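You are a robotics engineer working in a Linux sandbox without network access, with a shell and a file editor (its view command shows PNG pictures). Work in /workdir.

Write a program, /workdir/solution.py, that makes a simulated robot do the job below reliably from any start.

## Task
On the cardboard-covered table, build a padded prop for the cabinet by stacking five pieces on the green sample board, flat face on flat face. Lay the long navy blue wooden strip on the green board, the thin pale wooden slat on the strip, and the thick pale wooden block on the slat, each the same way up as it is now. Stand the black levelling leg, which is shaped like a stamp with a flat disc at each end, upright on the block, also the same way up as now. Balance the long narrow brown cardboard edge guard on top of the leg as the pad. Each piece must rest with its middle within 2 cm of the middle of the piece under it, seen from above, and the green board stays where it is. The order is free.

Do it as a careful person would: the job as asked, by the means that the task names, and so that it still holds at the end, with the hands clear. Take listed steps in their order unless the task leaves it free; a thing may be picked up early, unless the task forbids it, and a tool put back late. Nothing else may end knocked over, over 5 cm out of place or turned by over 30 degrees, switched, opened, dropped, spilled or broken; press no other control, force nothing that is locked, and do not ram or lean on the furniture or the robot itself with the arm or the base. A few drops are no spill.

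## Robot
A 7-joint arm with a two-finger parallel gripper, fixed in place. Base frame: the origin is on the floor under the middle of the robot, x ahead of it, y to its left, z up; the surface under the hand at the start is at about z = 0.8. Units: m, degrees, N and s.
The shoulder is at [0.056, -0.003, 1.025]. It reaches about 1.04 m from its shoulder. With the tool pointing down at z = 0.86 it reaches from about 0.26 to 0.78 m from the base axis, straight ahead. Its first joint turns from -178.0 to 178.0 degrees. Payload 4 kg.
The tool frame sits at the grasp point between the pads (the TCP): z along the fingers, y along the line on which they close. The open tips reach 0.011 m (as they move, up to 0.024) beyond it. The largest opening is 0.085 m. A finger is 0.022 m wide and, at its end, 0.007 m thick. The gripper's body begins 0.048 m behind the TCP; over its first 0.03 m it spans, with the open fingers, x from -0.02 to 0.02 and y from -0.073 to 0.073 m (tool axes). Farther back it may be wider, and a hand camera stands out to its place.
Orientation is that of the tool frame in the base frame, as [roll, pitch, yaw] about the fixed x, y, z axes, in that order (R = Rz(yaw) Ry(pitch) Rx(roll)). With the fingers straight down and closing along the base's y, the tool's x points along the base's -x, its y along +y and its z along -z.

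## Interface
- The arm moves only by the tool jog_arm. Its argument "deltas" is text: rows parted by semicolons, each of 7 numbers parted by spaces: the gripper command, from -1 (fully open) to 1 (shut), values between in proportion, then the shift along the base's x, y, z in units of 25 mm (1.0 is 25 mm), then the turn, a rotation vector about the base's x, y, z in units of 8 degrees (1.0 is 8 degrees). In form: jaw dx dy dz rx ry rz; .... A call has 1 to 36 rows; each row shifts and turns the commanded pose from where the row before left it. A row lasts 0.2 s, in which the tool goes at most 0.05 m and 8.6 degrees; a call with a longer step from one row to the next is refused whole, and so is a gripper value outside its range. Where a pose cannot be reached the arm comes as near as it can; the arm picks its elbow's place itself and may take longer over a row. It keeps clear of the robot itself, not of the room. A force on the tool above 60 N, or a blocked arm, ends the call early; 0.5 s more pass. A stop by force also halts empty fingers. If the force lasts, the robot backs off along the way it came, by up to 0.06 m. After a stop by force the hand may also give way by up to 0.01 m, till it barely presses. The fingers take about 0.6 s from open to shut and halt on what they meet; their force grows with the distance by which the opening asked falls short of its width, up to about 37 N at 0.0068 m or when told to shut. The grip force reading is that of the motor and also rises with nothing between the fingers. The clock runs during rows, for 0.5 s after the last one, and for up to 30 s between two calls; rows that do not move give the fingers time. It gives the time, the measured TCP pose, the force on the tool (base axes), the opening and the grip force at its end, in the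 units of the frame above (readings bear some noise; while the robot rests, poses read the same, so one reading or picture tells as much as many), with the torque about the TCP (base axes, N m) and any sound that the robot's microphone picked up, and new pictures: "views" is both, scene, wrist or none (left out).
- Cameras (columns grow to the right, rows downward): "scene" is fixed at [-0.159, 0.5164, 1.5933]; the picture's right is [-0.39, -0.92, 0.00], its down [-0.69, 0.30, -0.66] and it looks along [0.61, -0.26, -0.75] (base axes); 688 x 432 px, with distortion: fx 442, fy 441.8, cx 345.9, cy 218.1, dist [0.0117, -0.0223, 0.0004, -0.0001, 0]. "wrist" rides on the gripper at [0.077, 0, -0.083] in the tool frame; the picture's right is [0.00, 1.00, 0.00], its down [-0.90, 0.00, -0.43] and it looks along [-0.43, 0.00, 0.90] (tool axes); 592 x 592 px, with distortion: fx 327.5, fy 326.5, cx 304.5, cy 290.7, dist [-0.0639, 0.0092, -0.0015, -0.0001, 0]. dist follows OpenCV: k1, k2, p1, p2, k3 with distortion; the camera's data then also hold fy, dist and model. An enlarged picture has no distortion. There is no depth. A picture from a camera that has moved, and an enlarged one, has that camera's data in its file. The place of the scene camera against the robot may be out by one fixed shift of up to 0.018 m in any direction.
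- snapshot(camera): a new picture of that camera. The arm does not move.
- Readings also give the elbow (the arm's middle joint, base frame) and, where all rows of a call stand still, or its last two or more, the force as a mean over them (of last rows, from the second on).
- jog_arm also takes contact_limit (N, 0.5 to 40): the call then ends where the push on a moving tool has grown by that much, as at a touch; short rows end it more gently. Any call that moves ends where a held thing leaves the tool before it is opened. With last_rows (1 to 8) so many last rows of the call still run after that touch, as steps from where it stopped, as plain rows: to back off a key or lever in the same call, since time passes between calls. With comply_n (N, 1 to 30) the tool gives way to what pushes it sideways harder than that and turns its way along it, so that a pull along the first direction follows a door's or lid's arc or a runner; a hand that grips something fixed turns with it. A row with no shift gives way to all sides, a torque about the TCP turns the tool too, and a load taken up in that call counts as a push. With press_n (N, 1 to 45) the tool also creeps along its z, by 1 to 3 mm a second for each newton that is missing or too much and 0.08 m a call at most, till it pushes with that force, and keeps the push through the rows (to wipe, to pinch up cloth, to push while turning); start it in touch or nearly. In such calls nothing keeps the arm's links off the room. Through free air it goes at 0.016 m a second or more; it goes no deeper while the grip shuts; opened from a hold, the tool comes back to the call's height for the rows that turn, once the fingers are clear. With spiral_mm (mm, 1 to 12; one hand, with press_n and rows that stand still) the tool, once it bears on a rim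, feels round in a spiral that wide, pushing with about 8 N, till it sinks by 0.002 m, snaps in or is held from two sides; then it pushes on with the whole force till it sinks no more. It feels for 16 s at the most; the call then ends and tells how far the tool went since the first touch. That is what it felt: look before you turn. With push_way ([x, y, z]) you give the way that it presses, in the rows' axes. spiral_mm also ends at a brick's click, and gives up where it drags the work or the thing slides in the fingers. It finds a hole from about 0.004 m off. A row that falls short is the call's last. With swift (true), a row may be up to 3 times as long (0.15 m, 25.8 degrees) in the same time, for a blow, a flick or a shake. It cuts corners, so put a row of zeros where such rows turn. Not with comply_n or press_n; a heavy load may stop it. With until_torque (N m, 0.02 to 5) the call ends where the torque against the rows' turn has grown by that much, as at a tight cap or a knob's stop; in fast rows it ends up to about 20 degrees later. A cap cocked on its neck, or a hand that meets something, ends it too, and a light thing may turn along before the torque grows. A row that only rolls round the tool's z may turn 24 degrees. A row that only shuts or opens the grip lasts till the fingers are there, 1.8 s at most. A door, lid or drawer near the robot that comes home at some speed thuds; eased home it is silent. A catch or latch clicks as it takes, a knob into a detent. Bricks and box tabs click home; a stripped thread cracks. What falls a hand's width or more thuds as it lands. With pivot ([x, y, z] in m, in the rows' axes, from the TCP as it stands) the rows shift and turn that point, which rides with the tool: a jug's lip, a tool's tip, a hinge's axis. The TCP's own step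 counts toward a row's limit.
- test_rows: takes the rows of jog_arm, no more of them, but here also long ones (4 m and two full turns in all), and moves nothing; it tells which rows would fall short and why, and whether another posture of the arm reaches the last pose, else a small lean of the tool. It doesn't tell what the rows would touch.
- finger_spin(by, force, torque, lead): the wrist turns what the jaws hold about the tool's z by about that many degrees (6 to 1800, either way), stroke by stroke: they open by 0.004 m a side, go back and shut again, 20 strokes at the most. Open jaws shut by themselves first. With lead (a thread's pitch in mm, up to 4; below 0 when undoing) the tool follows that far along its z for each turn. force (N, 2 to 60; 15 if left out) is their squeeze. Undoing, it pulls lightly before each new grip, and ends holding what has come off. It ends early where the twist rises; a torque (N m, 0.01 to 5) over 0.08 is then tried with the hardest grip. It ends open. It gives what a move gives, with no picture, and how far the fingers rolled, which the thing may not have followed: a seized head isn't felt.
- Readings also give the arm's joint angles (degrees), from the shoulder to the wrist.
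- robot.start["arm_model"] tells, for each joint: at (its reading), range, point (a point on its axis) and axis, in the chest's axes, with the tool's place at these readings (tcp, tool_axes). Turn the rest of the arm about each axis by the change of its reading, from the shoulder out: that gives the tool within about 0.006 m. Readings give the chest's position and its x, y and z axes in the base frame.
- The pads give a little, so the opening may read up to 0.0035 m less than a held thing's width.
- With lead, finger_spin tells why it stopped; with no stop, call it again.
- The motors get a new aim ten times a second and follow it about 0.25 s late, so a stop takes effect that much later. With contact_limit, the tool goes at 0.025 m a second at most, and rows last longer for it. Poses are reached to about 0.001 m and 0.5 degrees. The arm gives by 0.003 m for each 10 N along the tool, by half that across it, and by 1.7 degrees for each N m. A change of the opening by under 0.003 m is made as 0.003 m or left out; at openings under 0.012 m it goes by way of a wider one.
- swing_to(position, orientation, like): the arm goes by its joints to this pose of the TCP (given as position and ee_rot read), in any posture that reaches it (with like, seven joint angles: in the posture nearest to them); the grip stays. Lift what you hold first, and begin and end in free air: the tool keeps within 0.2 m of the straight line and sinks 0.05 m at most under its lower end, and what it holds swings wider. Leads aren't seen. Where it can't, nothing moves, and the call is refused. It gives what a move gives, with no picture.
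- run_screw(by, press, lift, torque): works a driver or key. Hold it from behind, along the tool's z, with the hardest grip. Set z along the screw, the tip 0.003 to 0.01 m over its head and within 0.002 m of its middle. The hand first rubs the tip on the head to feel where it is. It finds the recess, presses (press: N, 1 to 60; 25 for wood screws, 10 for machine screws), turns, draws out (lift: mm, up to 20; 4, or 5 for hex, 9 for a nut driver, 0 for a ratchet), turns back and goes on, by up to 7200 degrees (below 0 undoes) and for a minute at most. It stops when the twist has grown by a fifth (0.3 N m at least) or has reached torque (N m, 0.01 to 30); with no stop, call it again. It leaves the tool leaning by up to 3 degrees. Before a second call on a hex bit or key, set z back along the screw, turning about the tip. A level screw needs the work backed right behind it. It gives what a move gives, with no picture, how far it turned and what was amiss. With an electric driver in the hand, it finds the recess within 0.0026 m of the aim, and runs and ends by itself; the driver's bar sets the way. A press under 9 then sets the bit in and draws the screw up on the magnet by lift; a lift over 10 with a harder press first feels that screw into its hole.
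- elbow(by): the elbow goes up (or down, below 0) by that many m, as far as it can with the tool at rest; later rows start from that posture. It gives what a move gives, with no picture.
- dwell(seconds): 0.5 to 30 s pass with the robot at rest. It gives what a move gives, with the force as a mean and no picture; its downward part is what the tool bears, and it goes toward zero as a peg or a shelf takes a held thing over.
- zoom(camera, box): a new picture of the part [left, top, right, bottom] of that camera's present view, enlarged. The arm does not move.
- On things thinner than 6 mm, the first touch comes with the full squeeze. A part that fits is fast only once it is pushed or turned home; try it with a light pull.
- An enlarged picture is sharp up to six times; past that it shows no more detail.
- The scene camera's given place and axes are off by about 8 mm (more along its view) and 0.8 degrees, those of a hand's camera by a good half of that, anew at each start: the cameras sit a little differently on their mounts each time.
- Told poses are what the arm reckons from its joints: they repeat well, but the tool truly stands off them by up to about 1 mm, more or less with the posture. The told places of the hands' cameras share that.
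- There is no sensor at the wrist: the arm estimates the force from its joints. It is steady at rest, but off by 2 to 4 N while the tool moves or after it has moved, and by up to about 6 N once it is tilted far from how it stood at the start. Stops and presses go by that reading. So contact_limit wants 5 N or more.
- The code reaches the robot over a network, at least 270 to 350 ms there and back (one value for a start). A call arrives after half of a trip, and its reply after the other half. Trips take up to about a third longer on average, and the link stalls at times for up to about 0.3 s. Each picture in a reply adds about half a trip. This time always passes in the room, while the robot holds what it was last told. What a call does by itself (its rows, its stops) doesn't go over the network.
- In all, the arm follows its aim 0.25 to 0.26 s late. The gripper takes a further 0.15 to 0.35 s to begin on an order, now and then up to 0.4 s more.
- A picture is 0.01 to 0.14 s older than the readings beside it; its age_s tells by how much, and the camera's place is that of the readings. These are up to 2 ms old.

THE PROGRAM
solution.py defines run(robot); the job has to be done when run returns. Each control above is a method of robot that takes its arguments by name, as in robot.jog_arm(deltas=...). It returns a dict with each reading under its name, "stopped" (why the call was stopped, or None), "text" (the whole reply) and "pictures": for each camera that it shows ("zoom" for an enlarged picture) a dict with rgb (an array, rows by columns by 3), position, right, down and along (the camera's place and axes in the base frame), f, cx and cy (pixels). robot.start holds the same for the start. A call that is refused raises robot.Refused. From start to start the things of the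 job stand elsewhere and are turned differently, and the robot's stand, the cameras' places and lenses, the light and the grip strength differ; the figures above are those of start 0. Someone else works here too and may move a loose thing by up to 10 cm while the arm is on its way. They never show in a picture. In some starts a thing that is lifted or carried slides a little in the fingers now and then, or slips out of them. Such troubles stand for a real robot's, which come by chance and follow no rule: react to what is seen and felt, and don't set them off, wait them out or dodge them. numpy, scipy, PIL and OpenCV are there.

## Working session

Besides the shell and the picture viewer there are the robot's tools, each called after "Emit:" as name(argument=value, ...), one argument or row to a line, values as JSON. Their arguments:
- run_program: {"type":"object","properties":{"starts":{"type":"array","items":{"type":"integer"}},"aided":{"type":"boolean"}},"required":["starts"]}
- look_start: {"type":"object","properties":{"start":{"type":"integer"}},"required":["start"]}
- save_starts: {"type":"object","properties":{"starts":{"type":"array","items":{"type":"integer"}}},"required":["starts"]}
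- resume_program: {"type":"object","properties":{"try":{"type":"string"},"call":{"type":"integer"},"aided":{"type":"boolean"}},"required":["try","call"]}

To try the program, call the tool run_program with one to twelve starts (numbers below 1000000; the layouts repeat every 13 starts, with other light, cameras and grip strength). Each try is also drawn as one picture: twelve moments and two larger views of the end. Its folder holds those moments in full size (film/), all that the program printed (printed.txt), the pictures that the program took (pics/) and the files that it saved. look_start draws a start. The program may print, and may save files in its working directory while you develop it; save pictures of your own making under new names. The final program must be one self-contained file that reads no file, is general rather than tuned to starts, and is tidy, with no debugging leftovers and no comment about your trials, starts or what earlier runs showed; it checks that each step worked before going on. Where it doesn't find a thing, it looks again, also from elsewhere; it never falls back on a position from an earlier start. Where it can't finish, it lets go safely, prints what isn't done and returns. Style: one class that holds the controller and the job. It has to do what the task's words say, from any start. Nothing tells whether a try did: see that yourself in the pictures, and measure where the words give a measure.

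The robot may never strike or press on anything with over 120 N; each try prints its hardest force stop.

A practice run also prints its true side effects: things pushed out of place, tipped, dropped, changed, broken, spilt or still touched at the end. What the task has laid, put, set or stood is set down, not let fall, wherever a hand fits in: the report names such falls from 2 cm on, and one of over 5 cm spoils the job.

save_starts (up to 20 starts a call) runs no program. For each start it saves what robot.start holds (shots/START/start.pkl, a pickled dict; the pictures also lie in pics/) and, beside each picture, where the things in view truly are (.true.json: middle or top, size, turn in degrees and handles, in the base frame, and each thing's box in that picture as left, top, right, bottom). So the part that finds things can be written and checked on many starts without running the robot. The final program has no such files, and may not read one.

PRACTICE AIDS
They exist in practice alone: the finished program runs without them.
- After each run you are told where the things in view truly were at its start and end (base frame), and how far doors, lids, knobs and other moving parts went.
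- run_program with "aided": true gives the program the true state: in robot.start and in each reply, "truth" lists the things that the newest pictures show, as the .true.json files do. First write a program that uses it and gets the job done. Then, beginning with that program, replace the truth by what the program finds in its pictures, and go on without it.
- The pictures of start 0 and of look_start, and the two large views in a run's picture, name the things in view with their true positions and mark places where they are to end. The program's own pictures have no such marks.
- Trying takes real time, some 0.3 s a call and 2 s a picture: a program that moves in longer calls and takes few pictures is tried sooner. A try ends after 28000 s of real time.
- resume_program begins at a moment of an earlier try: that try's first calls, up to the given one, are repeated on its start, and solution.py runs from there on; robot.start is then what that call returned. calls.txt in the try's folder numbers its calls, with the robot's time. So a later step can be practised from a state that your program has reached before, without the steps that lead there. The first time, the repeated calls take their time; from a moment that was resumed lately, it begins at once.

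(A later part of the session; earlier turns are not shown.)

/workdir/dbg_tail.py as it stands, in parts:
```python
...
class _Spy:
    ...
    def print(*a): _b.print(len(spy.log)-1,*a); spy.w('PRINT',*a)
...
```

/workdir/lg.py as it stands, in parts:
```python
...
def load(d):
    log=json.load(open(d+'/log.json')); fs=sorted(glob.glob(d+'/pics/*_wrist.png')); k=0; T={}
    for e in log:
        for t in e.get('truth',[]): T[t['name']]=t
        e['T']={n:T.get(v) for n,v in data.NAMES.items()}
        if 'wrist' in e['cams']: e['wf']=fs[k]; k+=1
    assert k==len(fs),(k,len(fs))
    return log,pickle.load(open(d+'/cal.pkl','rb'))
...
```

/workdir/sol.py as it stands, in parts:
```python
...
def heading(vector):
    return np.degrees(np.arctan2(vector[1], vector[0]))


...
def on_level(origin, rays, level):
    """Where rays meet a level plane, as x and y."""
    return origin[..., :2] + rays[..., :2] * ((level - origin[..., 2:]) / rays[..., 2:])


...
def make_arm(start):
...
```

```bash
cd /workdir && sed -n 295,358p src/f_job.py
```

```text
            opening = FULL_OPENING if tool[2, 2] > -0.6 else min(FULL_OPENING, width + 0.026)
            hover, staging = backed(tool, self.HOVER), self.staging(tool)
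            poses = path(staging, hover, 0.04) + path(hover, tool, 0.025)
            joints = posture(self.arm, staging)
            traced = joints is not None and self.follow(joints, poses, pieces)
            if traced:
                cost += traced[1] + self.crowding(
                    min(self.clearance(p, opening, pieces, floor) for p in poses))
                if np.isfinite(cost):
                    picks.append(SimpleNamespace(
                        tool=tool, grip=np.linalg.inv(frame) @ tool, width=width, opening=opening,
                        staging=staging, joints=traced[0], cost=cost))
        return sorted(picks, key=lambda pick: pick.cost)[:10]

    def plan_carry(self, name, pick, target, pieces):
        """The lowest clear way from a grip to a target: the TCP's height and a cost, or None."""
        start, end = pick.tool, target @ pick.grip
        load = to_inner(pick.grip, PIECES[name].points)
        floor = max(to_outer(tool, load)[:, 2].min() for tool in (start, end))
        for lift in (0.03, 0.05, 0.075, 0.1, 0.135, 0.18, 0.24):
            height = max(start[2, 3], end[2, 3]) + lift
            lifted, above = at_height(start, height), at_height(end, height)
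            across = path(lifted, above, 0.03)
            points = np.vstack([to_outer(p, load) for p in across])
            if min(self.piece_distance(points, pieces), points[:, 2].min() - self.level,
                   room_distance(self.room, points).min() + self.leeway + 0.012) < 0.022:
                continue
            poses = path(start, lifted, 0.03) + across + path(above, end, 0.03)
            if min(self.clearance(p, pick.width, pieces, floor) for p in poses) < 0.005:
                continue
            poses += path(end, backed(end, self.HOVER), 0.03)
            traced = self.follow(pick.joints, poses, pieces)
            return traced and (height, traced[1] + 5 * lift)
        return None

    def plan(self, name, picks, targets, pieces):
        """The best grip, target and way between them, among these other pieces, or None."""
        options = []
        for pick, (target, cost) in product(picks, targets):
            end = target @ pick.grip
            wrist = np.linalg.norm(backed(end, 0.31)[:3, 3] - self.arm.pivots[1])
            if 0.27 < wrist < 0.72 and end[2, 2] < 0.2 and abs(end[2, 1]) < 0.3:
                cost += pick.cost + apart(pick.tool, end)[1] / 230 + 20 * max(0, 0.36 - wrist)
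                options.append((cost, pick, target))
        best = SimpleNamespace(cost=np.inf)
        for cost, pick, target in sorted(options, key=lambda option: option[0])[:120]:
            if cost + 0.3 > best.cost:
                break
            cost += self.crowding(min(
                self.clearance(backed(target @ pick.grip, back), pick.opening, pieces,
                               bottom(name, target)) for back in (0, 0.05, self.HOVER)))
            carry = cost < best.cost and self.plan_carry(name, pick, target, pieces)
            if carry and cost + carry[1] < best.cost:
                best = SimpleNamespace(name=name, pick=pick, target=target, targets=targets,
                                       height=carry[0], cost=cost + carry[1])
        return best if np.isfinite(best.cost) else None

    def replan(self, plan):
        """A new plan for the held piece, as it now sits in the fingers."""
        pick = SimpleNamespace(**vars(self.grasp))
        pick.tool, pick.joints = self.tool, np.radians(self.reading["joint angles"])
        plan = self.plan(self.held, [pick], plan.targets, self.others(self.held))
        if plan is None:
            raise RuntimeError(f"the {self.held} has shifted too far in the fingers")
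```

```bash
cd /workdir && cat src/b_view.py src/c_fit.py
```

```text
# ---------------------------------------------------------------- pictures

def make_view(reading, mount):
    """A hand-camera picture with its camera model and a mask of what the hand hides."""
    picture, tool = reading["pictures"]["wrist"], tool_pose(reading)
    lens = np.array([[picture["f"], 0, picture["cx"]],
                     [0, picture.get("fy", picture["f"]), picture["cy"]], [0, 0, 1.0]])
    told = pose(np.column_stack([picture[k] for k in ("right", "down", "along")]),
                picture["position"])
    light = np.log(cv2.GaussianBlur(picture["rgb"].astype(np.float32), (0, 0), 0.7) + 12)
    red, green, blue = cv2.split(light)
    view = SimpleNamespace(
        rgb=picture["rgb"], raw=cv2.merge([green, red - green, blue - green]), colour=None,
        lens=lens, dist=np.array(picture.get("dist", np.zeros(5)), float),
        told=told, camera=told @ mount, tool=tool)
    rows, columns = green.shape
    coarse = np.stack(np.meshgrid(np.arange(1.5, columns, 4), np.arange(1.5, rows, 4)), -1)
    view.coarse_rays = rays_of(view, coarse.reshape(-1, 2)).reshape(*coarse.shape[:2], 3)
    view.free = 1 - covered(view, gripper(reading["grip_width"]), tool, 5)
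    return view


def rays_of(view, pixels):
    """Rays through pixels, in the camera's frame."""
    flat = cv2.undistortPoints(np.asarray(pixels, float)[:, None], view.lens, view.dist)[:, 0]
    return np.c_[flat, np.ones(len(flat))]


def project(view, points):
    """Pixels of points in the base frame; far outside the picture where not in view."""
    local = to_inner(view.camera, points)
    x, y = (local[..., i] / np.maximum(local[..., 2], 1e-6) for i in (0, 1))
    r2 = np.minimum(x * x + y * y, 3.0)
    k1, k2, p1, p2 = view.dist[:4]
    radial = 1 + r2 * (k1 + r2 * k2)
    u = x * radial + 2 * p1 * x * y + p2 * (r2 + 2 * x * x)
    v = y * radial + 2 * p2 * x * y + p1 * (r2 + 2 * y * y)
    pixels = np.stack([u, v], -1) * view.lens[[0, 1], [0, 1]] + view.lens[:2, 2]
    pixels[r2 >= 3.0] = -1000
    return pixels


def sample(image, pixels):
    """The image at an array of pixels with two leading axes; zero outside."""
    return cv2.remap(image, pixels.astype(np.float32), None, cv2.INTER_LINEAR)


def covered(view, parts, frame, margin):
    """Mask of the pixels that a solid covers, widened by `margin` coarse cells."""
    camera = np.linalg.inv(frame) @ view.camera
    hit = first_hit(parts, camera[:3, 3], view.coarse_rays.reshape(-1, 3) @ camera[:3, :3].T)
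    mask = np.isfinite(hit).reshape(view.coarse_rays.shape[:2]).astype(np.float32)
    mask = cv2.dilate(mask, np.ones((margin, margin), np.uint8))
    return cv2.resize(mask, view.rgb.shape[1::-1], interpolation=cv2.INTER_NEAREST)


def table_tint(views):
    """Tint of the light, as the commonest chroma among the bright pixels."""
    chroma = []
    for view in views:
        raw, free = view.raw[::4, ::4].reshape(-1, 3), view.free[::4, ::4].ravel() > 0
        raw = raw[free & (raw[:, 0] > 4.2) & (raw[:, 0] < 5.45)]
        chroma.append(raw[:, 1:])
    chroma = np.vstack(chroma)
    counts, a, b = np.histogram2d(*chroma.T, 60, [(-0.3, 0.3)] * 2)
    i, j = np.unravel_index(ndimage.gaussian_filter(counts, 1).argmax(), counts.shape)
    return np.median(chroma[np.abs(chroma - (a[i], b[j])).max(1) < 0.04], 0)


def balance(view, tint):
    """Sets the view's colours against the table's brightness and tint."""
    raw = view.raw[::4, ::4][view.free[::4, ::4] > 0]
    grey = raw[(np.abs(raw[:, 1:] - tint).max(1) < 0.05) & (raw[:, 0] > 4.2), 0]
    white = np.percentile(grey, 60) if len(grey) > 300 else 5.0
    view.colour = view.raw - np.array([white, *tint], np.float32)


def likeness(name, colour):
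    """From 0 to 1: how much colours look like the piece."""
    piece = PIECES[name]
    off = (((colour - piece.colour) / piece.spread) ** 2).sum(-1)
    return (1 / (1 + (off / 1.5) ** 3)).astype(np.float32)


def calibrate(views, level):
    """Error of the camera's mount, and the table's height, from marks seen twice."""
    sift, matcher = cv2.SIFT_create(1500, contrastThreshold=0.02), cv2.BFMatcher()
    marks, pairs = [], []
    for i, view in enumerate(views):
        keys, looks = sift.detectAndCompute(cv2.cvtColor(view.rgb, cv2.COLOR_RGB2GRAY),
                                            view.free.astype(np.uint8))
        if len(keys) < 10:
            continue
        rays = rays_of(view, [key.pt for key in keys])
        spots = on_level(view.told[:3, 3], rays @ view.told[:3, :3].T, level)
        for j, rays_j, looks_j, spots_j in marks:
            near = (np.linalg.norm(spots[:, None] - spots_j, axis=2) < 0.04).astype(np.uint8)
            for m in matcher.knnMatch(looks, looks_j, 2, mask=near):
                if len(m) == 2 and m[0].distance < min(250, 0.7 * m[1].distance):
                    pairs.append((i, j, rays[m[0].queryIdx], rays_j[m[0].trainIdx]))
        marks.append((i, rays, looks, spots))
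    if len(pairs) < 60:
        return None
    first, second, rays_first, rays_second = map(np.array, zip(*pairs))
    told = np.array([view.told for view in views])

    def misfit(x):
        cameras = told @ pose(rotation(x[3:6]), x[:3])
        a, b = (on_level(cameras[i, :3, 3], np.einsum("nij,nj->ni", cameras[i, :3, :3], rays), x[6])
                for i, rays in ((first, rays_first), (second, rays_second)))
        return np.r_[(a - b).ravel(), 0.1 * x[:3], 0.05 * x[3:6]]

    x = np.r_[np.zeros(6), level]
    for scale in (0.006, 0.002, 0.001):
        x = least_squares(misfit, x, loss="cauchy", f_scale=scale, x_scale=0.01).x
    return pose(rotation(x[3:6]), x[:3]), x[6]


def on_level(origin, rays, level):
    """Where rays meet a level plane, as x and y."""
    return origin[..., :2] + rays[..., :2] * ((level - origin[..., 2:]) / rays[..., 2:])


# ---------------------------------------------------------------- finding and measuring

EDGE_ROUNDING = 0.0004


def outline(name, frame, view, others):
    """Points on the piece's outline that the view shows, and their outward normals."""
    piece = PIECES[name]
    eye = to_inner(frame, view.camera[:3, 3])
    points, normals = [], []
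    for part in piece.parts:
        facing = part.normals @ eye > part.offsets
        facing[piece.bare_faces] = False
        a, b, f, g = part.edges[facing[part.edges[:, 2]] != facing[part.edges[:, 3]]].T
        start, along = part.corners[a], part.corners[b] - part.corners[a]
        normal = unit(np.cross(along, start - eye))
        inward = part.middles[np.where(facing[f], f, g)] - start
        normal *= -np.sign((normal * inward).sum(1, keepdims=True))
        count = np.maximum(1, (np.linalg.norm(along, axis=1) / 0.004).astype(int))
        edge = np.repeat(np.arange(len(a)), count)
        share = (np.arange(len(edge)) - (np.cumsum(count) - count)[edge] + 0.5) / count[edge]
        point, normal = start[edge] + share[:, None] * along[edge], normal[edge]
        rest = [p for p in piece.parts if p is not part]
        bare = np.isinf(first_hit(rest, eye, point + 0.002 * normal - eye))
        points.append(point[bare])
        normals.append(normal[bare])
    points, normals = to_outer(frame, np.vstack(points)), np.vstack(normals) @ frame[:3, :3].T
    shown = np.ones(len(points), bool)
    for side in (-0.002, 0.001):
        shown &= in_sight(view, points + side * normals, others)
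    return points[shown], normals[shown]


def in_sight(view, points, others):
    """Which points lie in the picture, hidden neither by the hand nor by other pieces."""
    if not len(points):
        return np.zeros(0, bool)
    seen = sample(view.free, project(view, points)[None])[0] > 0.99
    nearest = 1 - 0.005 / np.linalg.norm(points - view.camera[:3, 3], axis=1)
    for name, frame in others.items():
        eye = to_inner(frame, view.camera[:3, 3])
        seen &= first_hit(PIECES[name].parts, eye, to_inner(frame, points) - eye) > nearest
    return seen


def find_edges(name, view, points, normals, reach):
    """For outline points: the distance out to the pictured edge (nan if there is none),
    and the size of a pixel there."""
    pixels = project(view, points)
    across = (project(view, points + 0.001 * normals) - pixels) / 0.001
    scale = np.linalg.norm(across, axis=1)
    span = np.clip(reach * scale, 2.5, 45)
    steps = np.arange(-int(span.max()) - 5, int(span.max()) + 6)
    lines = pixels[:, None] + steps[:, None] * unit(across)[:, None]
    colour = sample(view.colour, lines)
    like = ndimage.uniform_filter1d(likeness(name, colour), 3, axis=1)
    rgb = np.exp(colour[..., :1] + np.concatenate([0 * colour[..., :1], colour[..., 1:]], -1))
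    change = rgb[:, 2:] - rgb[:, :-2]
    slope = np.linalg.norm(change - 0.6 * change.mean(-1, keepdims=True), axis=-1)
    before, here, after = slope[:, 2:-4], slope[:, 3:-3], slope[:, 4:-2]
    contrast = here / rgb[:, 4:-4].mean(-1)
    steps = steps[4:-4]
    score = (contrast / (contrast + 0.08) * like[:, 1:-7] * (1 - 0.85 * like[:, 7:-1])
             * (1 - 0.5 * (steps / span[:, None]) ** 2)
             * ((here >= before) & (here > after) & (np.abs(steps) <= span[:, None])
                & (sample(view.free, lines)[:, 4:-4] > 0.99)))
    best = np.arange(len(points)), score.argmax(1)
    peak = 0.5 * (before - after)[best] / np.minimum((before - 2 * here + after)[best], -1e-6)
    offset = (steps[best[1]] + peak) / scale + EDGE_ROUNDING
    return np.where(score[best] > 0.1, offset, np.nan), 1 / scale


def fit(name, guess, views, others, freedom, reach=0.014, axes=np.eye(3)):
    """Fits the piece's outline to the views.

    `freedom` is how far the pose may stray from the guess: three shifts (m) along `axes`
    and three turns (degrees) about them. In the result, `overall` is the share of the
    visible outline that lies on pictured edges, and `match` is that share in the level
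    direction where it is least. `visible` and `support` count the outline points that
    could, and that do, pin the piece down in its worst direction.
    """
    spread = np.r_[freedom[:3], np.radians(freedom[3:])]
    prior = np.kron(np.eye(2), axes.T) / spread[:, None]
    frame = guess
    for span in (reach, reach, reach / 2, reach / 4, 0.002, 0.001):
        rows = []
        for view in views:
            points, normals = outline(name, frame, view, others)
            if len(points):
                offset, pixel = find_edges(name, view, points, normals, span)
                rows.append(np.c_[normals, np.cross(points - frame[:3, 3], normals), offset, pixel])
        if not rows:
            return SimpleNamespace(frame=guess, overall=0, match=0, support=0, visible=0)
        rows = np.vstack(rows)
        found = np.isfinite(rows[:, 6])
        slopes, offset, noise = rows[found, :6], rows[found, 6], 0.0005 + 0.6 * rows[found, 7]
        strayed = np.concatenate(difference(guess, frame))
        step = np.zeros(6)
        for tolerance in (span, span / 2, span / 4, span / 8, 0):
            left = (offset - slopes @ step) / np.maximum(tolerance, 1.5 * noise)
            weight = 0.1 / noise ** 2 / (1 + left ** 2)
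            step = np.linalg.solve(slopes.T * weight @ slopes + prior.T @ prior,
                                   slopes.T @ (weight * offset) - prior.T @ prior @ strayed)
        frame = pose(rotation(step[3:]) @ frame[:3, :3], frame[:3, 3] + step[:3])
    good = np.abs(offset - slopes @ step) < 2 * noise
    ways = np.array([direction(heading(frame[:3, 0]) + a) for a in range(0, 180, 30)])
    visible = ((rows[:, :3] @ ways.T) ** 2).sum(0)
    matched = ((slopes[good, :3] @ ways.T) ** 2).sum(0)
    return SimpleNamespace(frame=frame, overall=good.sum() / len(rows),
                           match=(matched / (visible + 0.5)).min(),
                           support=matched.min(), visible=visible.min())


def fit_held(name, grip, view):
    """Fits a piece between the pads, where it can only slide and pivot."""
    freedom = (0.007, 0.001, 0.007, 0.7, 0.7 if name == "leg" else 5, 0.7)
    return fit(name, view.tool @ np.linalg.inv(grip), [view], {}, freedom, axes=view.tool[:3, :3])


def agrees(found):
    """Whether a fit to one close view, which may show little of the piece, bears the pose out."""
    return found.match > 0.4 or (found.visible < 2 and found.overall > 0.5)


def cross_shown(frame, views, others):
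    """How much darker the middle of the block's top face is than the rest of that face, where
    the block bears a cross; nan if no view shows the face."""
    steps = np.arange(-0.016, 0.0161, 0.001)
    spots = np.dstack([*np.meshgrid(steps, steps), np.full((len(steps),) * 2, PIECES["block"].size[2] / 2)])
    middle, points = np.abs(spots[..., :2]).max(-1) < 0.007, to_outer(frame, spots)
    darkness = [np.nan]
    for view in views:
        facing = unit(view.camera[:3, 3] - frame[:3, 3]) @ frame[:3, 2] > 0.5
        if facing and in_sight(view, points.reshape(-1, 3), others).all():
            light = sample(view.colour, project(view, points))[..., 0]
            darkness.append(np.median(light) - np.percentile(light[middle], 5))
    return np.fmax.reduce(darkness)


def candidates(name, views, axes, level, middle, radius, count=3):
    """Likely poses of a piece that rests at `level` with these axes, turned any way."""
    cell, piece = 0.004, PIECES[name]
    grid = np.stack(np.meshgrid(*[np.arange(-radius - 0.15, radius + 0.15, cell)] * 2,
                                indexing="ij"), -1) + middle[:2]
    half = int((max(piece.size) / 2 + 0.03) / cell)
    patch = np.stack(np.meshgrid(*[np.arange(-half, half + 1) * cell] * 2, indexing="ij"), -1)
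    base = resting(name, axes, (0, 0), level)
    heights = [to_outer(base, part.corners).mean(0)[2] for part in piece.parts]
    heights = heights if np.ptp(heights) > 0.02 else [np.mean(heights)]
    slices = []
    for z in heights:
        total, seen = 0, 1e-6
        for view in views:
            pixels = project(view, np.dstack([grid, np.full(grid.shape[:2], z)]))
            free = sample(view.free, pixels)
            total = total + free * likeness(name, sample(view.colour, pixels))
            seen = seen + free
        slices.append((total / seen).astype(np.float32))
    yaws = [0] if len(heights) > 1 else np.arange(0, 360 if name == "leg" else 180, 6)
    scores = np.zeros((len(yaws), *grid.shape[:2]), np.float32)
    for score, yaw in zip(scores, yaws):
        frame = pose(turn("z", yaw)) @ base
        for z, picture in zip(heights, slices):
            inside = distance_to(piece.parts, to_inner(
                frame, np.dstack([patch, np.full(patch.shape[:2], z)]))) < 0
            away = ndimage.distance_transform_edt(~inside) * cell
            ring = (away > 0.006) & (away < 0.022)
            score += cv2.filter2D(picture, -1, inside / inside.sum() - ring / ring.sum())
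    best = scores.max(0) / len(heights) * (np.linalg.norm(grid - middle[:2], axis=2) < radius)
    found = []
    while len(found) < count and best.max() > 0.25:
        i = np.unravel_index(best.argmax(), best.shape)
        yaw = yaws[scores[:, i[0], i[1]].argmax()]
        found.append(resting(name, turn("z", yaw) @ axes, grid[i], level))
        best[np.linalg.norm(grid - grid[i], axis=2) < 0.03] = 0
    return found
```

```bash
cd /workdir && cat build.sh dbg_tail.py lg.py t6.py mksab.py sabotage.py cut.sh anom.py; ls; ls runs | tail -30
```

```text
cd /workdir && cat src/[a-z]_*.py > sol.py && cat sol.py dbg_tail.py > solution.py


# ======== development logging only ========
np.set_printoptions(suppress=True)
import json as _json, time as _time, traceback as _tb, builtins as _b
_NAMES={'board':'sage finish sample','strip':'filler offcut','slat':'face frame rail','block':'corner block','leg':'levelling leg','guard':'cardboard edge guard'}
class _Spy:
    def __init__(s,r):
        s.r=r; s.start=r.start; s.Refused=r.Refused; s.log=[]; s.T={}; s.f=open('trace.txt','w'); s.note(r.start,'start',{})
    def w(s,*a): _b.print(*a,file=s.f,flush=True)
    def note(s,r,tag,k):
        for t in r.get('truth',[]): s.T[t['name']]=t
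        s.log.append({a:v for a,v in r.items() if a not in('pictures','arm_model')}|{'tag':tag,'n':len(s.log),'cams':list(r.get('pictures',{}))})
        s.w(len(s.log)-1,tag,r['time'],r['position'],r['ee_rot'],'J',[round(x) for x in r['joint angles']],'F',r['ft_force'],r['grip_width'],r['grasp_force'],r['stopped'] or '',*[l for l in r['text'].split('\n') if any(w in l for w in('reach','heard'))],'PIC' if r.get('pictures') else '')
    def __getattr__(s,name):
        def call(**k):
            tag='/'.join(f.name for f in _tb.extract_stack()[:-1] if f.name in dir(PropBuilder) and f.name not in('run','build','transfer','jog'))
            try: r=getattr(s.r,name)(**k)
            except s.Refused as e: s.w('REFUSED',tag,e); raise
            s.note(r,tag,k); return r
        return call
def run(robot):
    global fit,print
    spy=_Spy(robot); j=PropBuilder(spy); f0=fit; t0=_time.time()
    def print(*a): _b.print(len(spy.log)-1,*a); spy.w('PRINT',*a)
    def show(kind,name,frame,guess,r):
        t=spy.T.get(_NAMES[name]); p=frame[:3,3]
        spy.w(f'      {kind} {name} m{r.match:.2f}/{r.overall:.2f} s{r.support:.0f}/{r.visible:.0f} at',p.round(4),'tilt %.1f'%np.degrees(np.arccos(min(1,frame[2,2]))),'moved',((p-guess[:3,3])*1000).round(1),*(('err',((p-t['centre'])*1000).round(1),t['tilt']) if t else ()))
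    fits=[]
    def fit(*a,**k):
        fits.append(f0(*a,**k)); return fits[-1]
    m0=j.measure; h0=j.measure_held
    def measure(name,guess,views,*a,**k):
        r=m0(name,guess,views,*a,**k); show(f'fit{len(views)}',name,r.frame,guess,r); return r
    def held(view):
        name=j.held; fits.clear(); g=view.tool@np.linalg.inv(j.grasp.grip); ok=h0(view)
        show(f'held{len(fits)} {ok}',name,j.at[name],g,min(fits,key=lambda f:np.abs(f.frame-j.at[name]).sum())); return ok
    j.measure=measure; j.measure_held=held
    c0=j.choose_plan; r0=j.replan
    def choose(n,again=False):
        p=r0(n) if again else c0(n)
        if again: n=p.name; _b.print(len(spy.log)-1,'replan',n)
        if p:
            m=p.name
            a=j.at[m]@p.pick.grip; b=p.target@p.pick.grip
            f=lambda t:f'r{j.bearing_of(t[:3,3])[1]:.2f} yaw{wrap(heading(t[:3,1])+90-j.bearing_of(t[:3,3])[0]):.0f} lean{np.degrees(np.arcsin(t[2,0])):.0f}'
            spy.w(f'PLAN {n}: {m}({f(a)} > {f(b)} z{bottom(m,p.target):.3f} up{p.height-max(a[2,3],b[2,3]):.2f} c{p.pick.cost:.1f}/{p.cost:.1f})')
            if m!=n: _b.print('park',m)
        return p
    j.choose_plan=choose; j.replan=lambda p:choose(p,True)
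    try: j.run()
    finally:
        fit=f0; _json.dump(spy.log,open('log.json','w'))
        import pickle; pickle.dump((j.mount,j.level,j.tint,j.at),open('cal.pkl','wb'))
        _b.print('calls',len(spy.log),'real',round(_time.time()-t0),'gaps',[round(gap(j.at[a],j.at[b])*1000) for a,b in zip(ORDER,ORDER[1:]) if a in j.at and b in j.at])
"""Helpers for runs made with the logging wrapper."""
import json,glob,pickle,numpy as np,cv2,data
from sol import *
import sol
from off import draw,marks,true,toolof
np.set_printoptions(precision=4,suppress=True,linewidth=200)
def load(d):
    log=json.load(open(d+'/log.json')); fs=sorted(glob.glob(d+'/pics/*_wrist.png')); k=0; T={}
    for e in log:
        for t in e.get('truth',[]): T[t['name']]=t
        e['T']={n:T.get(v) for n,v in data.NAMES.items()}
        if 'wrist' in e['cams']: e['wf']=fs[k]; k+=1
    assert k==len(fs),(k,len(fs))
    return log,pickle.load(open(d+'/cal.pkl','rb'))
def view(e,cal):
    v=make_view({**e,'pictures':{'wrist':data.pic(e['wf'])}},cal[0]); balance(v,cal[2]); return v
def arm(s): return make_arm(pickle.load(open(f'shots/{s}/start.pkl','rb')))
from off import *
import time,sys
class R:
    class Refused(Exception): pass
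def job(s):
    d=RUNS[s]; r=R(); r.start=pickle.load(open(f'shots/{s}/start.pkl','rb')); j=PropBuilder(r)
    L=[e for e in data.run(d) if e['tag']=='survey']; V=[view(d,e) for e in L]
    j.mount,j.level,j.tint=CAL[d]; j.bearing=35; j.review(V); j.require_all()
    j.bearing=j.bearing_of(np.mean([f[:3,3] for f in j.at.values()],0))[0]; j.room=map_room(V,j.level,j.at)
    return j
def desc(j,n,p):
    a=j.at[n]@p.pick.grip; b=p.target@p.pick.grip
    f=lambda t:f'r{j.bearing_of(t[:3,3])[1]:.2f} yaw{wrap(heading(t[:3,1])+90-j.bearing_of(t[:3,3])[0]):.0f} lean{np.degrees(np.arcsin(t[2,0])):.0f}'
    return f'{n}({f(a)} > {f(b)} z{bottom(n,p.target):.2f} up{p.height-max(a[2,3],b[2,3]):.2f} c{p.pick.cost:.1f}/{p.cost:.1f})'
def play(j,log=print):
    for k in range(10):
        n=j.next_piece()
        if n is None: return True
        t=time.time()
        try: p=j.choose_plan(n)
        except RuntimeError: p=None
        m=p and p.name
        if p is None: log('   NO PLAN',n,m,round(time.time()-t,1)); return False
        log('  ',desc(j,m,p),round(time.time()-t,1),'s'); j.at[m]=p.target
if __name__=='__main__':
    for s in map(int,sys.argv[1:]):
        print('layout',s); play(job(s))
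import sys,pickle
cases=eval(sys.argv[1])
keys={s:[round(float(x),4) for x in pickle.load(open(f'shots/{s}/start.pkl','rb'))['pictures']['scene']['position']] for s in cases}
open('solution.py','w').write(open('sol.py').read()+open('dbg_tail.py').read()+f'\n_KEYS={keys}\n'+open('sabotage.py').read().replace('__CASES__',repr(cases)))

# ======== practice only: lets go of a piece behind the program's back ========
_CASES=__CASES__
_run0=run
def run(robot):
    key=min(_KEYS,key=lambda s:np.abs(np.array(_KEYS[s])-robot.start['pictures']['scene']['position']).sum())
    name,when,lift=_CASES[key]; _b.print('SABOTAGE',key,name,when,lift); done=[]
    carry0=PropBuilder.carry
    def carry(j,plan):
        if j.held==name and not done:
            done.append(1)
            if when=='mid':
                j.move(at_height(j.tool,plan.height)); way=path(j.tool,at_height(plan.target@j.grasp.grip,plan.height),0.02)
                j.move(way[int(lift*(len(way)-1))])
            else:
                t=shifted(j.tool,UP*lift); 
                if when=='tip': t=pose(t[:3,:3]@turn('y',-45 if name=='leg' else 60),t[:3,3])
                j.move(t)
            o=j.opening
            j.robot.jog_arm(deltas="-1 0 0 0 0 0 0;-1 0 0 0 0 0 0;-1 0 0 0 0 0 0")
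            if name=='leg':
                j.reading=j.robot.jog_arm(deltas="-1 0 0 0 0 0 0")
        return carry0(j,plan)
    PropBuilder.carry=carry
    try: _run0(robot)
    finally: PropBuilder.carry=carry0
# cut.sh run from to : trace lines between two call numbers, shortened
awk -v a=$2 -v b=$3 '$1==a&&$2~/[a-z]/{p=1} $1==b&&$2~/[a-z]/{p=0} p' runs/$1/trace.txt | sed -e 's/np.float64//g' -e 's/the force on the tool changed.*/touch/' -e 's/; the commanded.*//' -e 's/, / /g' -e 's/  */ /g' | cut -c1-200
import sys,re
for d in sys.argv[1:]:
    out=[]; n=0
    for l in open(d+'/trace.txt'):
        w=l.split()
        if w[0].isdigit(): n=w[0]
        if 'REFUSED' in l or 'blocked' in l or 'reach' in l or 'heard' in l or 'PRINT Look' in l: out.append(f'{n}: '+re.sub(r'\[.*\]','',l).strip()[:130])
        elif w[0].startswith('held') and (w[0]!='held1' or w[1]!='True' or max(map(abs,map(float,re.search(r'moved \[(.*?)\]',l).group(1).split())))>3.5): out.append(f'{n}: '+re.sub(r'at \[.*?\]','',' '.join(w)))
        elif w[0]=='fit1' and float(w[2][1:5])<0.5: out.append(f'{n}: '+re.sub(r'at \[.*?\]','',' '.join(w)))
        elif 'pick/set_opening' in l and 'PIC' in l and 0.02<float(w[-3])<0.03: out.append(f'guard grip {w[-3]} {w[-2]}')
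        elif w[0].isdigit() and w[1]=='pick' and 'stopped' in l: out.append(f'{n}: pick touch')
    print(d); [print('   ',o) for o in out]
aided1.py
anom.py
ba.py
build.sh
cal.pkl
cal2.pkl
cam.py
cs.py
cut.sh
data.py
dbg_tail.py
kin.py
lg.py
mksab.py
mont.py
off.py
ov.py
pics
prep.py
probe.py
runs
sabotage.py
shots
sol.py
solution.py
src
src_v1
src_v2
start0
t1.py
t10.py
t11.py
t12.py
t2.py
t3.py
t4.py
t5.py
t6.py
t7.py
t8.py
t9.py
tr.py
tri.py
v
011_start23
011_start24
011_start5
012_start20
012_start25
012_start26
012_start27
012_start28
012_start29
012_start30
012_start31
012_start32
012_start33
012_start34
012_start35
013_start0
013_start1
013_start10
013_start11
013_start2
013_start3
013_start4
013_start5
013_start6
013_start7
013_start8
013_start9
014_start10
015_start10
016_start10
```

```bash
cd /workdir && cp -r src src_v3 && head -8 runs/013_start10/trace.txt | cut -c1-260; echo; head -8 runs/013_start3/trace.txt | cut -c1-260; echo; for r in 014 015 016; do cat runs/${r}_start10/printed.txt | cut -c1-250 | head -20; done; python3 - <<'E'
import pickle,numpy as np
from sol import *
for s in range(40):
    st=pickle.load(open(f'shots/{s}/start.pkl','rb')); a=make_arm(st)
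    p=np.array(st['position']); o=p[:2]-a.pivots[0,:2]
    sc=st['pictures']['scene']; w=on_level(np.array(sc['position']),np.array(sc['along']),0.8)-a.pivots[0,:2]
    print(s,p.round(3),st['ee_rot'],'b%.0f r%.2f'%(heading(o),np.linalg.norm(o)),'work %.0f'%heading(w),[round(x) for x in st['joint angles']],np.round(st['elbow'],2),a.pivots[0].round(3))
E
```

```text
0 start 0.0 [0.1055, 0.3616, 1.1208] [179.9, 0.1, 180.0] J [82, 7, 0, 85, 0, 88, 97] F [0.0, 0.0, 0.0] 0.0853 0.1  PIC
1 survey/sweep/tour/swing 1.3 [0.1125, 0.3645, 1.1226] [179.7, 0.4, -178.7] J [82, 7, 0, 85, 0, 88, 99] F [-0.2, -0.2, 0.8] 0.0853 0.1 the arm was blocked (arm near the robot's body); the commanded pose is now the measured one 
2 survey/sweep/tour/swing/move 2.5 [0.1135, 0.3651, 1.1233] [179.7, 0.4, -178.0] J [81, 7, 0, 84, 0, 88, 100] F [0.7, -1.7, 0.1] 0.0853 0.0 stopped in row 2: the arm was blocked (arm near the robot's body); the commanded pose is now the measured one 
PRINT Stopping: the arm was stopped: stopped in row 2: the arm was blocked (arm near the robot's body); the commanded pose is now the measured one.
PRINT Not done: the strip is not on the board; the slat is not on the strip; the block is not on the slat; the leg is not on the block; the guard is not on the leg.

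0 start 0.0 [0.0968, 0.363, 1.097] [-180.0, 0.0, -180.0] J [83, 7, -1, 89, 0, 84, 96] F [0.0, 0.0, 0.0] 0.0851 0.1  PIC
1 survey/sweep/tour/swing/rise 1.5 [0.0973, 0.3667, 1.1088] [-180.0, 0.1, -180.0] J [77, 8, -8, 87, 1, 86, 95] F [0.1, 2.8, -0.1] 0.0851 0.0 stopped in row 2: the arm was blocked (arm near the robot's body); the commanded pose is now the measured one 
2 survey/sweep/tour/swing 5.3 [0.4184, 0.2197, 1.18] [180.0, 5.0, -178.5] J [34, 12, 2, 68, 2, 95, 149] F [-1.9, 1.1, 0.8] 0.0851 0.0  
3 survey/sweep/tour 6.7 [0.4181, 0.2201, 1.18] [-179.9, 5.0, -178.5] J [34, 12, 2, 69, 2, 95, 149] F [-1.9, 1.2, 0.8] 0.0851 0.1  PIC
4 survey/sweep/tour 9.8 [0.3453, 0.3601, 1.18] [179.8, -10.0, 141.7] J [44, 22, -2, 56, -10, 103, 94] F [-0.9, 0.5, 0.5] 0.0851 0.1  PIC
5 survey/sweep/tour 14.8 [0.3356, 0.4171, 1.1999] [180.0, -22.0, 56.3] J [61, 10, 6, 71, -2, 77, 1] F [-0.7, 0.5, 0.9] 0.0851 0.0  PIC
6 survey/sweep/tour 17.8 [0.4865, 0.2618, 1.22] [-179.9, -25.1, 31.6] J [48, 8, 20, 71, -5, 76, 4] F [-1.8, 1.4, 0.4] 0.0851 0.1  PIC
7 survey/sweep/tour 20.8 [0.5572, 0.057, 1.1993] [-179.9, -22.0, 6.6] J [30, 10, 30, 72, -8, 77, 6] F [-1.0, 1.7, 2.1] 0.0851 0.1  PIC

+x every row is in reach ['stopped', 'text', 'every row is in reach', 'truth', 'pictures']
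-x every row is in reach 
+y every row is in reach 
-y every row is in reach 
+z every row is in reach 
-z every row is in reach 
+rz every row is in reach 
-rz every row is in reach 
False [0.3064, 0.3618, 1.1208] [62.3, 17.0, 9.8, 72.6, -2.8, 90.7, 127.0] None
it found no way there; nothing moved
it found no way there; nothing moved
False [0.3559, 0.3117, 1.1203] [56, 16, 14, 74, -4, 90, 137] None
False [0.7197, 0.12, 1.2993] [17, 9, 7, 98, 3, -6, -4] None
False [0.6491, 0.1197, 1.5499] [19, 23, 11, 92, -3, -85, -3] None
False [0.451, 0.0998, 1.6201] [39, 28, 40, 82, -22, -117, -14] None
False [0.4494, 0.0995, 1.6201] [39, 28, 41, 82, -22, -118, -104] None
False [0.4508, 0.1012, 1.6199] [21, 91, 173, 81, -159, -27, -176] None
False [0.3802, 0.0999, 1.6203] [26, 83, 166, 68, -154, -54, -175] None
False [0.3559, 0.3117, 1.1203] [56, 16, 14, 74, -4, 90, 137] None
False [0.7207, 0.1199, 1.3] [13, 9, 3, 97, 2, -6, -3] None
False [0.6486, 0.12, 1.5497] [19, 22, 10, 93, -3, -85, -2] None
False [0.451, 0.1001, 1.6203] [39, 28, 41, 81, -23, -117, -14] None
False [0.4498, 0.0997, 1.6205] [39, 28, 41, 81, -23, -117, -104] None
False [0.4502, 0.0999, 1.6189] [21, 91, 174, 81, -160, -27, -175] None
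False [0.379, 0.0995, 1.6209] [25, 83, 166, 68, -154, -54, -175] None
False [0.3598, 0.1006, 1.5499] [21, 68, 164, 29, -158, -105, -166] None
False [0.3592, -0.0101, 1.5217] [-2, 64, 174, 20, -169, -118, -162] None
False [0.3465, 0.1035, 1.52] [16, 64, 175, 20, -165, -118, -159] None
0 [0.362 0.103 1.176] [180.0, 0.1, -180.0] b19 r0.32 work 29 [-50, 17, -92, 80, 17, 100, 141] [ 0.12 -0.1   1.43] [ 0.06  -0.     0.896]
1 [0.431 0.159 1.118] [-180.0, 0.0, -179.9] b23 r0.40 work 28 [-6, 16, -40, 78, 10, 89, 147] [ 0.17 -0.02  1.43] [ 0.06  -0.     0.896]
2 [0.2   0.319 1.138] [-180.0, -0.1, -179.9] b66 r0.35 work 57 [66, 5, 0, 85, 0, 91, 114] [0.08 0.03 1.44] [0.06  0.    0.896]
3 [0.097 0.363 1.097] [-180.0, 0.0, -180.0] b84 r0.36 work 32 [83, 7, -1, 89, 0, 84, 96] [0.07 0.05 1.44] [0.06  0.    0.896]
4 [0.5   0.04  1.075] [-180.0, 0.0, -179.9] b5 r0.44 work 23 [-33, 31, -66, 78, 28, 88, 150] [ 0.23 -0.12  1.39] [0.06  0.    0.896]
5 [0.21  0.312 1.12 ] [180.0, 0.0, -180.0] b64 r0.35 work 21 [64, 4, -1, 88, 0, 87, 116] [0.08 0.03 1.44] [ 0.06  -0.     0.896]
6 [0.193 0.323 1.114] [180.0, 0.0, -179.9] b68 r0.35 work -13 [67, 5, 0, 89, 0, 86, 113] [0.08 0.03 1.44] [0.06  0.    0.896]
7 [0.239 0.291 1.121] [179.9, 0.2, -179.9] b58 r0.34 work 57 [57, 4, -1, 89, 0, 87, 122] [0.08 0.02 1.44] [0.06  0.    0.896]
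8 [0.389 0.232 1.117] [180.0, 0.0, -179.9] b35 r0.40 work 41 [27, 13, -10, 79, 2, 88, 143] [0.14 0.04 1.44] [0.06  0.    0.896]
9 [0.194 0.322 1.129] [-180.0, 0.1, -179.9] b67 r0.35 work 62 [67, 5, 0, 86, 0, 89, 113] [0.08 0.03 1.44] [0.06  0.    0.896]
10 [0.106 0.362 1.121] [179.9, 0.1, 180.0] b83 r0.36 work 68 [82, 7, 0, 85, 0, 88, 97] [0.07 0.05 1.44] [ 0.06  -0.     0.896]
11 [0.361 0.285 1.152] [-180.0, 0.0, -179.9] b43 r0.41 work 30 [43, 14, 0, 71, 0, 95, 137] [0.14 0.07 1.43] [0.06  0.    0.897]
12 [0.212 0.31  1.169] [-180.0, 0.0, -180.0] b64 r0.35 work 71 [62, 5, -1, 79, 0, 96, 116] [0.08 0.03 1.44] [0.06  0.    0.896]
13 [0.388 0.218 1.132] [-179.9, 0.0, -179.9] b34 r0.39 work 58 [26, 11, -9, 78, 2, 91, 145] [0.14 0.03 1.44] [ 0.06  -0.     0.896]
14 [0.172 0.335 1.14 ] [180.0, -0.1, 179.9] b72 r0.35 work 32 [71, 5, 0, 84, 0, 91, 109] [0.08 0.04 1.44] [0.06  0.    0.896]
15 [0.42  0.035 1.123] [179.9, 0.1, -179.9] b6 r0.36 work 28 [123, -30, 82, 87, 30, 96, 142] [ 0.18 -0.16  1.39] [ 0.06  -0.     0.896]
16 [0.362 0.284 1.158] [180.0, 0.0, -179.9] b43 r0.41 work 35 [42, 14, -1, 70, 0, 96, 137] [0.14 0.06 1.43] [0.06  0.    0.896]
17 [0.368 0.077 1.146] [180.0, 0.0, 180.0] b14 r0.32 work 34 [-55, 23, -99, 86, 23, 97, 138] [ 0.14 -0.14  1.42] [ 0.06  -0.     0.896]
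18 [0.046 0.428 1.102] [-180.0, -0.1, 179.9] b92 r0.43 work 53 [96, 16, 6, 78, -2, 87, 90] [0.05 0.11 1.43] [0.06  0.    0.896]
19 [0.465 0.282 1.087] [180.0, 0.0, -180.0] b35 r0.49 work 36 [27, 26, -14, 66, 6, 89, 141] [0.23 0.08 1.4 ] [0.06  0.    0.896]
20 [0.358 0.117 1.178] [-180.0, 0.0, -179.9] b21 r0.32 work 15 [7, 2, -15, 81, 0, 98, 158] [ 0.07 -0.    1.44] [0.06  0.    0.896]
21 [0.017 0.376 1.105] [180.0, 0.0, -179.9] b97 r0.38 work 62 [95, 9, -2, 86, 0, 85, 84] [0.06 0.07 1.44] [0.06  0.    0.896]
22 [0.302 0.357 1.09 ] [180.0, 0.0, 180.0] b56 r0.43 work 68 [56, 16, 0, 79, 0, 85, 124] [0.13 0.1  1.43] [0.06  0.    0.896]
23 [0.193 0.376 1.094] [180.0, 0.1, 180.0] b70 r0.40 work 69 [70, 12, 0, 84, 0, 84, 110] [0.09 0.08 1.44] [ 0.06  -0.     0.896]
24 [0.448 0.103 1.072] [180.0, 0.0, 180.0] b15 r0.40 work 30 [-22, 19, -51, 86, 15, 82, 150] [ 0.18 -0.06  1.42] [0.06  0.    0.896]
25 [0.252 0.28  1.145] [179.9, 0.0, -179.9] b56 r0.34 work 57 [55, 3, 0, 85, 0, 92, 125] [0.08 0.02 1.44] [0.06  0.    0.896]
26 [0.395 0.236 1.112] [179.9, 0.1, -180.0] b35 r0.41 work 13 [26, 14, -11, 79, 3, 88, 142] [0.15 0.04 1.43] [0.06  0.    0.896]
27 [0.037 0.374 1.124] [-179.9, 0.0, 179.9] b94 r0.37 work 64 [92, 8, -1, 83, 0, 89, 86] [0.06 0.06 1.44] [ 0.06  -0.     0.896]
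28 [0.155 0.343 1.128] [-180.0, 0.0, 180.0] b74 r0.36 work 51 [74, 6, 0, 86, 0, 89, 106] [0.08 0.04 1.44] [ 0.06  -0.     0.896]
29 [0.155 0.343 1.15 ] [179.9, -0.1, -179.9] b75 r0.36 work 40 [74, 6, -1, 81, 0, 93, 106] [0.08 0.04 1.44] [0.06  0.    0.896]
30 [0.344 0.306 1.163] [179.9, 0.0, -179.9] b47 r0.42 work 35 [46, 14, -1, 68, 0, 97, 133] [0.14 0.07 1.43] [0.06  0.    0.896]
31 [0.227 0.299 1.133] [-180.0, 0.0, 180.0] b61 r0.34 work 20 [59, 4, -2, 86, 0, 90, 119] [0.08 0.02 1.45] [0.06  0.    0.896]
32 [0.432 0.075 1.122] [180.0, 0.0, -179.9] b11 r0.38 work -2 [-30, 16, -56, 81, 13, 90, 156] [ 0.15 -0.06  1.43] [0.06  0.    0.896]
33 [0.36  0.108 1.16 ] [-179.9, 0.0, -179.9] b20 r0.32 work 35 [2, 1, -18, 84, 0, 94, 160] [ 0.07 -0.    1.44] [ 0.06  -0.     0.896]
34 [0.168 0.336 1.175] [-180.0, 0.0, -180.0] b72 r0.35 work 30 [75, 6, 4, 77, 0, 97, 108] [0.08 0.04 1.44] [0.06  0.    0.896]
35 [0.369 0.078 1.151] [180.0, 0.1, -180.0] b14 r0.32 work 55 [122, -28, 70, 88, 27, 101, 130] [ 0.17 -0.16  1.4 ] [ 0.06  -0.     0.896]
36 [0.362 0.104 1.163] [-180.0, 0.1, -180.0] b19 r0.32 work 31 [-51, 14, -88, 83, 14, 97, 145] [ 0.11 -0.08  1.43] [0.06  0.    0.896]
37 [0.056 0.372 1.162] [180.0, 0.0, -179.9] b91 r0.37 work 60 [94, 8, 4, 76, -1, 96, 90] [0.06 0.06 1.44] [0.06  0.    0.896]
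38 [0.324 0.326 1.074] [-180.0, 0.0, -179.9] b51 r0.42 work 40 [50, 15, -1, 84, 0, 81, 129] [0.13 0.08 1.43] [ 0.06  -0.     0.896]
39 [0.23  0.298 1.169] [-180.0, 0.0, 180.0] b60 r0.34 work 65 [61, 4, 1, 80, 0, 96, 120] [0.08 0.02 1.44] [0.06  0.    0.896]
```

```bash
cd /workdir && cat runs/013_start3/printed.txt | cut -c1-200 | head -30; grep -n "held\|PLAN\|PRINT" runs/013_start3/trace.txt | cut -c1-170 | head -70
```

```text
SABOTAGE 3 block tip 0.05
park block
34 Looking again: the block does not lie as it was put.
park block
park strip
park strip
200 The prop is built.
calls 201 real 1721 gaps [2, 10, 2, 3, 0]
44:PLAN strip: block(r0.51 yaw-66 lean0 > r0.44 yaw-120 lean-0 z0.800 up0.05 c0.0/0.8)
59:      held15 False block m0.00/0.00 s0/19 at [0.5482 0.1726 0.8898] tilt 59.9 moved [0. 0. 0.] err [ 22.2 -22.4  44.8] 90
61:      held15 False block m0.06/0.21 s2/20 at [0.284  0.3791 0.8806] tilt 0.4 moved [0. 0. 0.] err [ 21.  -37.9  22.6] 69
65:      held15 False block m0.00/0.03 s0/23 at [0.2829 0.3798 0.8439] tilt 0.2 moved [0. 0. 0.] err [ 22.9 -41.2 -10.1] 26
71:PRINT Looking again: the block does not lie as it was put.
105:PLAN strip: block(r0.46 yaw-124 lean0 > r0.41 yaw-120 lean0 z0.800 up0.03 c0.0/0.3)
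118:      held1 True block m0.92/0.97 s23/23 at [0.2658 0.4088 0.86  ] tilt 0.1 moved [ 0.   0.1 -0. ] err [-0.2 -0.2 -1. ] 0
120:      held1 True block m0.98/1.00 s23/23 at [0.3372 0.3023 0.861 ] tilt 0.3 moved [-0.2  0.1  0.1] err [-0.8  0.3 -1. ] 0
126:PLAN strip: strip(r0.63 yaw-80 lean-0 > r0.52 yaw-42 lean-0 z0.821 up0.03 c0.0/3.0)
140:      held15 True strip m0.71/0.66 s19/22 at [0.5734 0.3623 0.8591] tilt 0.1 moved [-0.1  0.1  0.1] err [-0.6 -0.7 -0.9] 0
142:      held15 True strip m0.85/0.78 s20/22 at [0.2295 0.4921 0.8604] tilt 0.4 moved [ 0.3 -0.7 -0.1] err [ 0.5 -0.9 -0.6] 0
148:PLAN slat: strip(r0.52 yaw-42 lean0 > r0.56 yaw30 lean0 z0.800 up0.07 c0.0/0.9)
162:      held15 True strip m0.85/0.78 s20/22 at [0.2293 0.4915 0.9042] tilt 0.0 moved [0.3 0.2 0.1] err [ 0.3 -0.5  1.2] 0
164:      held15 True strip m0.71/0.64 s18/22 at [0.5377 0.2923 0.9024] tilt 0.2 moved [-0.4 -0.8 -0.3] err [-0.3 -0.7  0.4] 0
170:PLAN strip: strip(r0.56 yaw30 lean0 > r0.52 yaw-42 lean0 z0.821 up0.07 c0.0/3.0)
184:      held15 True strip m0.69/0.62 s18/22 at [0.539  0.2926 0.9057] tilt 0.1 moved [ 0.1 -0.   0.2] err [-0.  -0.4 -0.3] 0
186:      held15 True strip m0.74/0.77 s21/22 at [0.327  0.429  0.9049] tilt 0.3 moved [ 0.4 -0.   0.3] err [ 0.  -1.  -0.1] 0
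189:      held15 True strip m0.84/0.77 s19/22 at [0.2301 0.4921 0.9057] tilt 0.3 moved [-0.1  0.4  0. ] err [ 0.1 -0.9 -0.3] 0
195:PLAN slat: strip(r0.52 yaw-42 lean0 > r0.56 yaw30 lean-0 z0.800 up0.07 c0.0/0.9)
209:      held1 True strip m0.86/0.81 s20/23 at [0.2264 0.4943 0.9035] tilt 0.0 moved [-0.1  0.3  0.4] err [-0.6 -0.7  8.5] 0
211:      held15 True strip m0.74/0.66 s18/23 at [0.5382 0.2926 0.9039] tilt 0.1 moved [ 0.3 -0.1 -0.7] err [-0.8 -1.4  7.9] 0
215:      held15 True strip m0.70/0.64 s18/23 at [0.537  0.2923 0.8262] tilt 0.2 moved [-0.2 -0.2  0.2] err [-1.  -1.7  8.2] 0
221:PLAN strip: strip(r0.56 yaw30 lean0 > r0.52 yaw-42 lean0 z0.821 up0.07 c0.0/3.0)
235:      held15 True strip m0.68/0.62 s18/22 at [0.539  0.292  0.9056] tilt 0.1 moved [-0.2  0.1  0.5] err [-1.  -0.  -0.4] 0
237:      held15 True strip m0.75/0.76 s20/22 at [0.3273 0.4292 0.9061] tilt 0.4 moved [0.2 0.  0.1] err [-0.7 -0.8  0.1] 0
240:      held15 True strip m0.85/0.78 s19/22 at [0.2289 0.492  0.9063] tilt 0.5 moved [-0.2 -0.   0.2] err [-0.1  0.   0.3] 0
246:PLAN slat: slat(r0.59 yaw-140 lean-15 > r0.52 yaw-41 lean-15 z0.839 up0.14 c1.9/3.0)
260:      held1 True slat m0.97/1.00 s18/18 at [0.1664 0.5744 0.9821] tilt 3.3 moved [ 4.2 -8.2 -1.2] err [ 5.4 -9.6 -0.9] 90
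262:      held1 True slat m0.97/1.00 s19/19 at [0.2297 0.4901 0.9822] tilt 0.0 moved [ 0.3 -0.5  0.3] err [ 9.7  4.1 -0.8] 93
269:PLAN block: block(r0.41 yaw59 lean-0 > r0.51 yaw-42 lean0 z0.856 up0.03 c0.0/0.5)
283:      held1 True block m0.95/0.98 s23/23 at [0.3389 0.3014 0.9143] tilt 0.0 moved [ 0.1 -0.1 -0.2] err [-0.1 -1.6 -1.7] 0
285:      held1 True block m0.96/0.98 s23/23 at [0.2232 0.4881 0.9138] tilt 0.2 moved [ 1.   0.4 -0. ] err [ 0.2 -0.9 -1.2] 0
292:PLAN leg: leg(r0.79 yaw12 lean66 > r0.51 yaw41 lean66 z0.915 up0.03 c0.3/0.7)
304:      held1 True leg m0.88/0.97 s9/10 at [0.4974 0.6615 0.9983] tilt 0.2 moved [ 0.1 -0.   0.4] err [-0.6 -0.5 -0.7] 0
306:      held1 True leg m0.88/0.97 s9/10 at [0.2239 0.4867 0.9969] tilt 0.4 moved [ 0.1 -0.5 -0.1] err [-0.1 -0.3 -1.1] 0
312:PLAN guard: guard(r0.60 yaw48 lean36 > r0.50 yaw34 lean36 z1.017 up0.03 c0.1/0.2)
326:      held1 True guard m0.61/0.89 s2/3 at [0.4009 0.5043 1.0599] tilt 0.2 moved [ 0.4 -0.4  0. ] err [-0.1 -1.7 -0.1] 0
328:      held1 True guard m0.86/0.97 s3/3 at [0.303  0.4938 1.0591] tilt 0.4 moved [ 0.4 -0.7  0.1] err [ 1.  -2.2  0.1] 0
331:      held1 True guard m0.86/0.97 s3/3 at [0.2259 0.4852 1.0594] tilt 0.1 moved [-0.2  0.1  0.3] err [ 0.9 -1.8  0.4] 0
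352:PRINT The prop is built.
```

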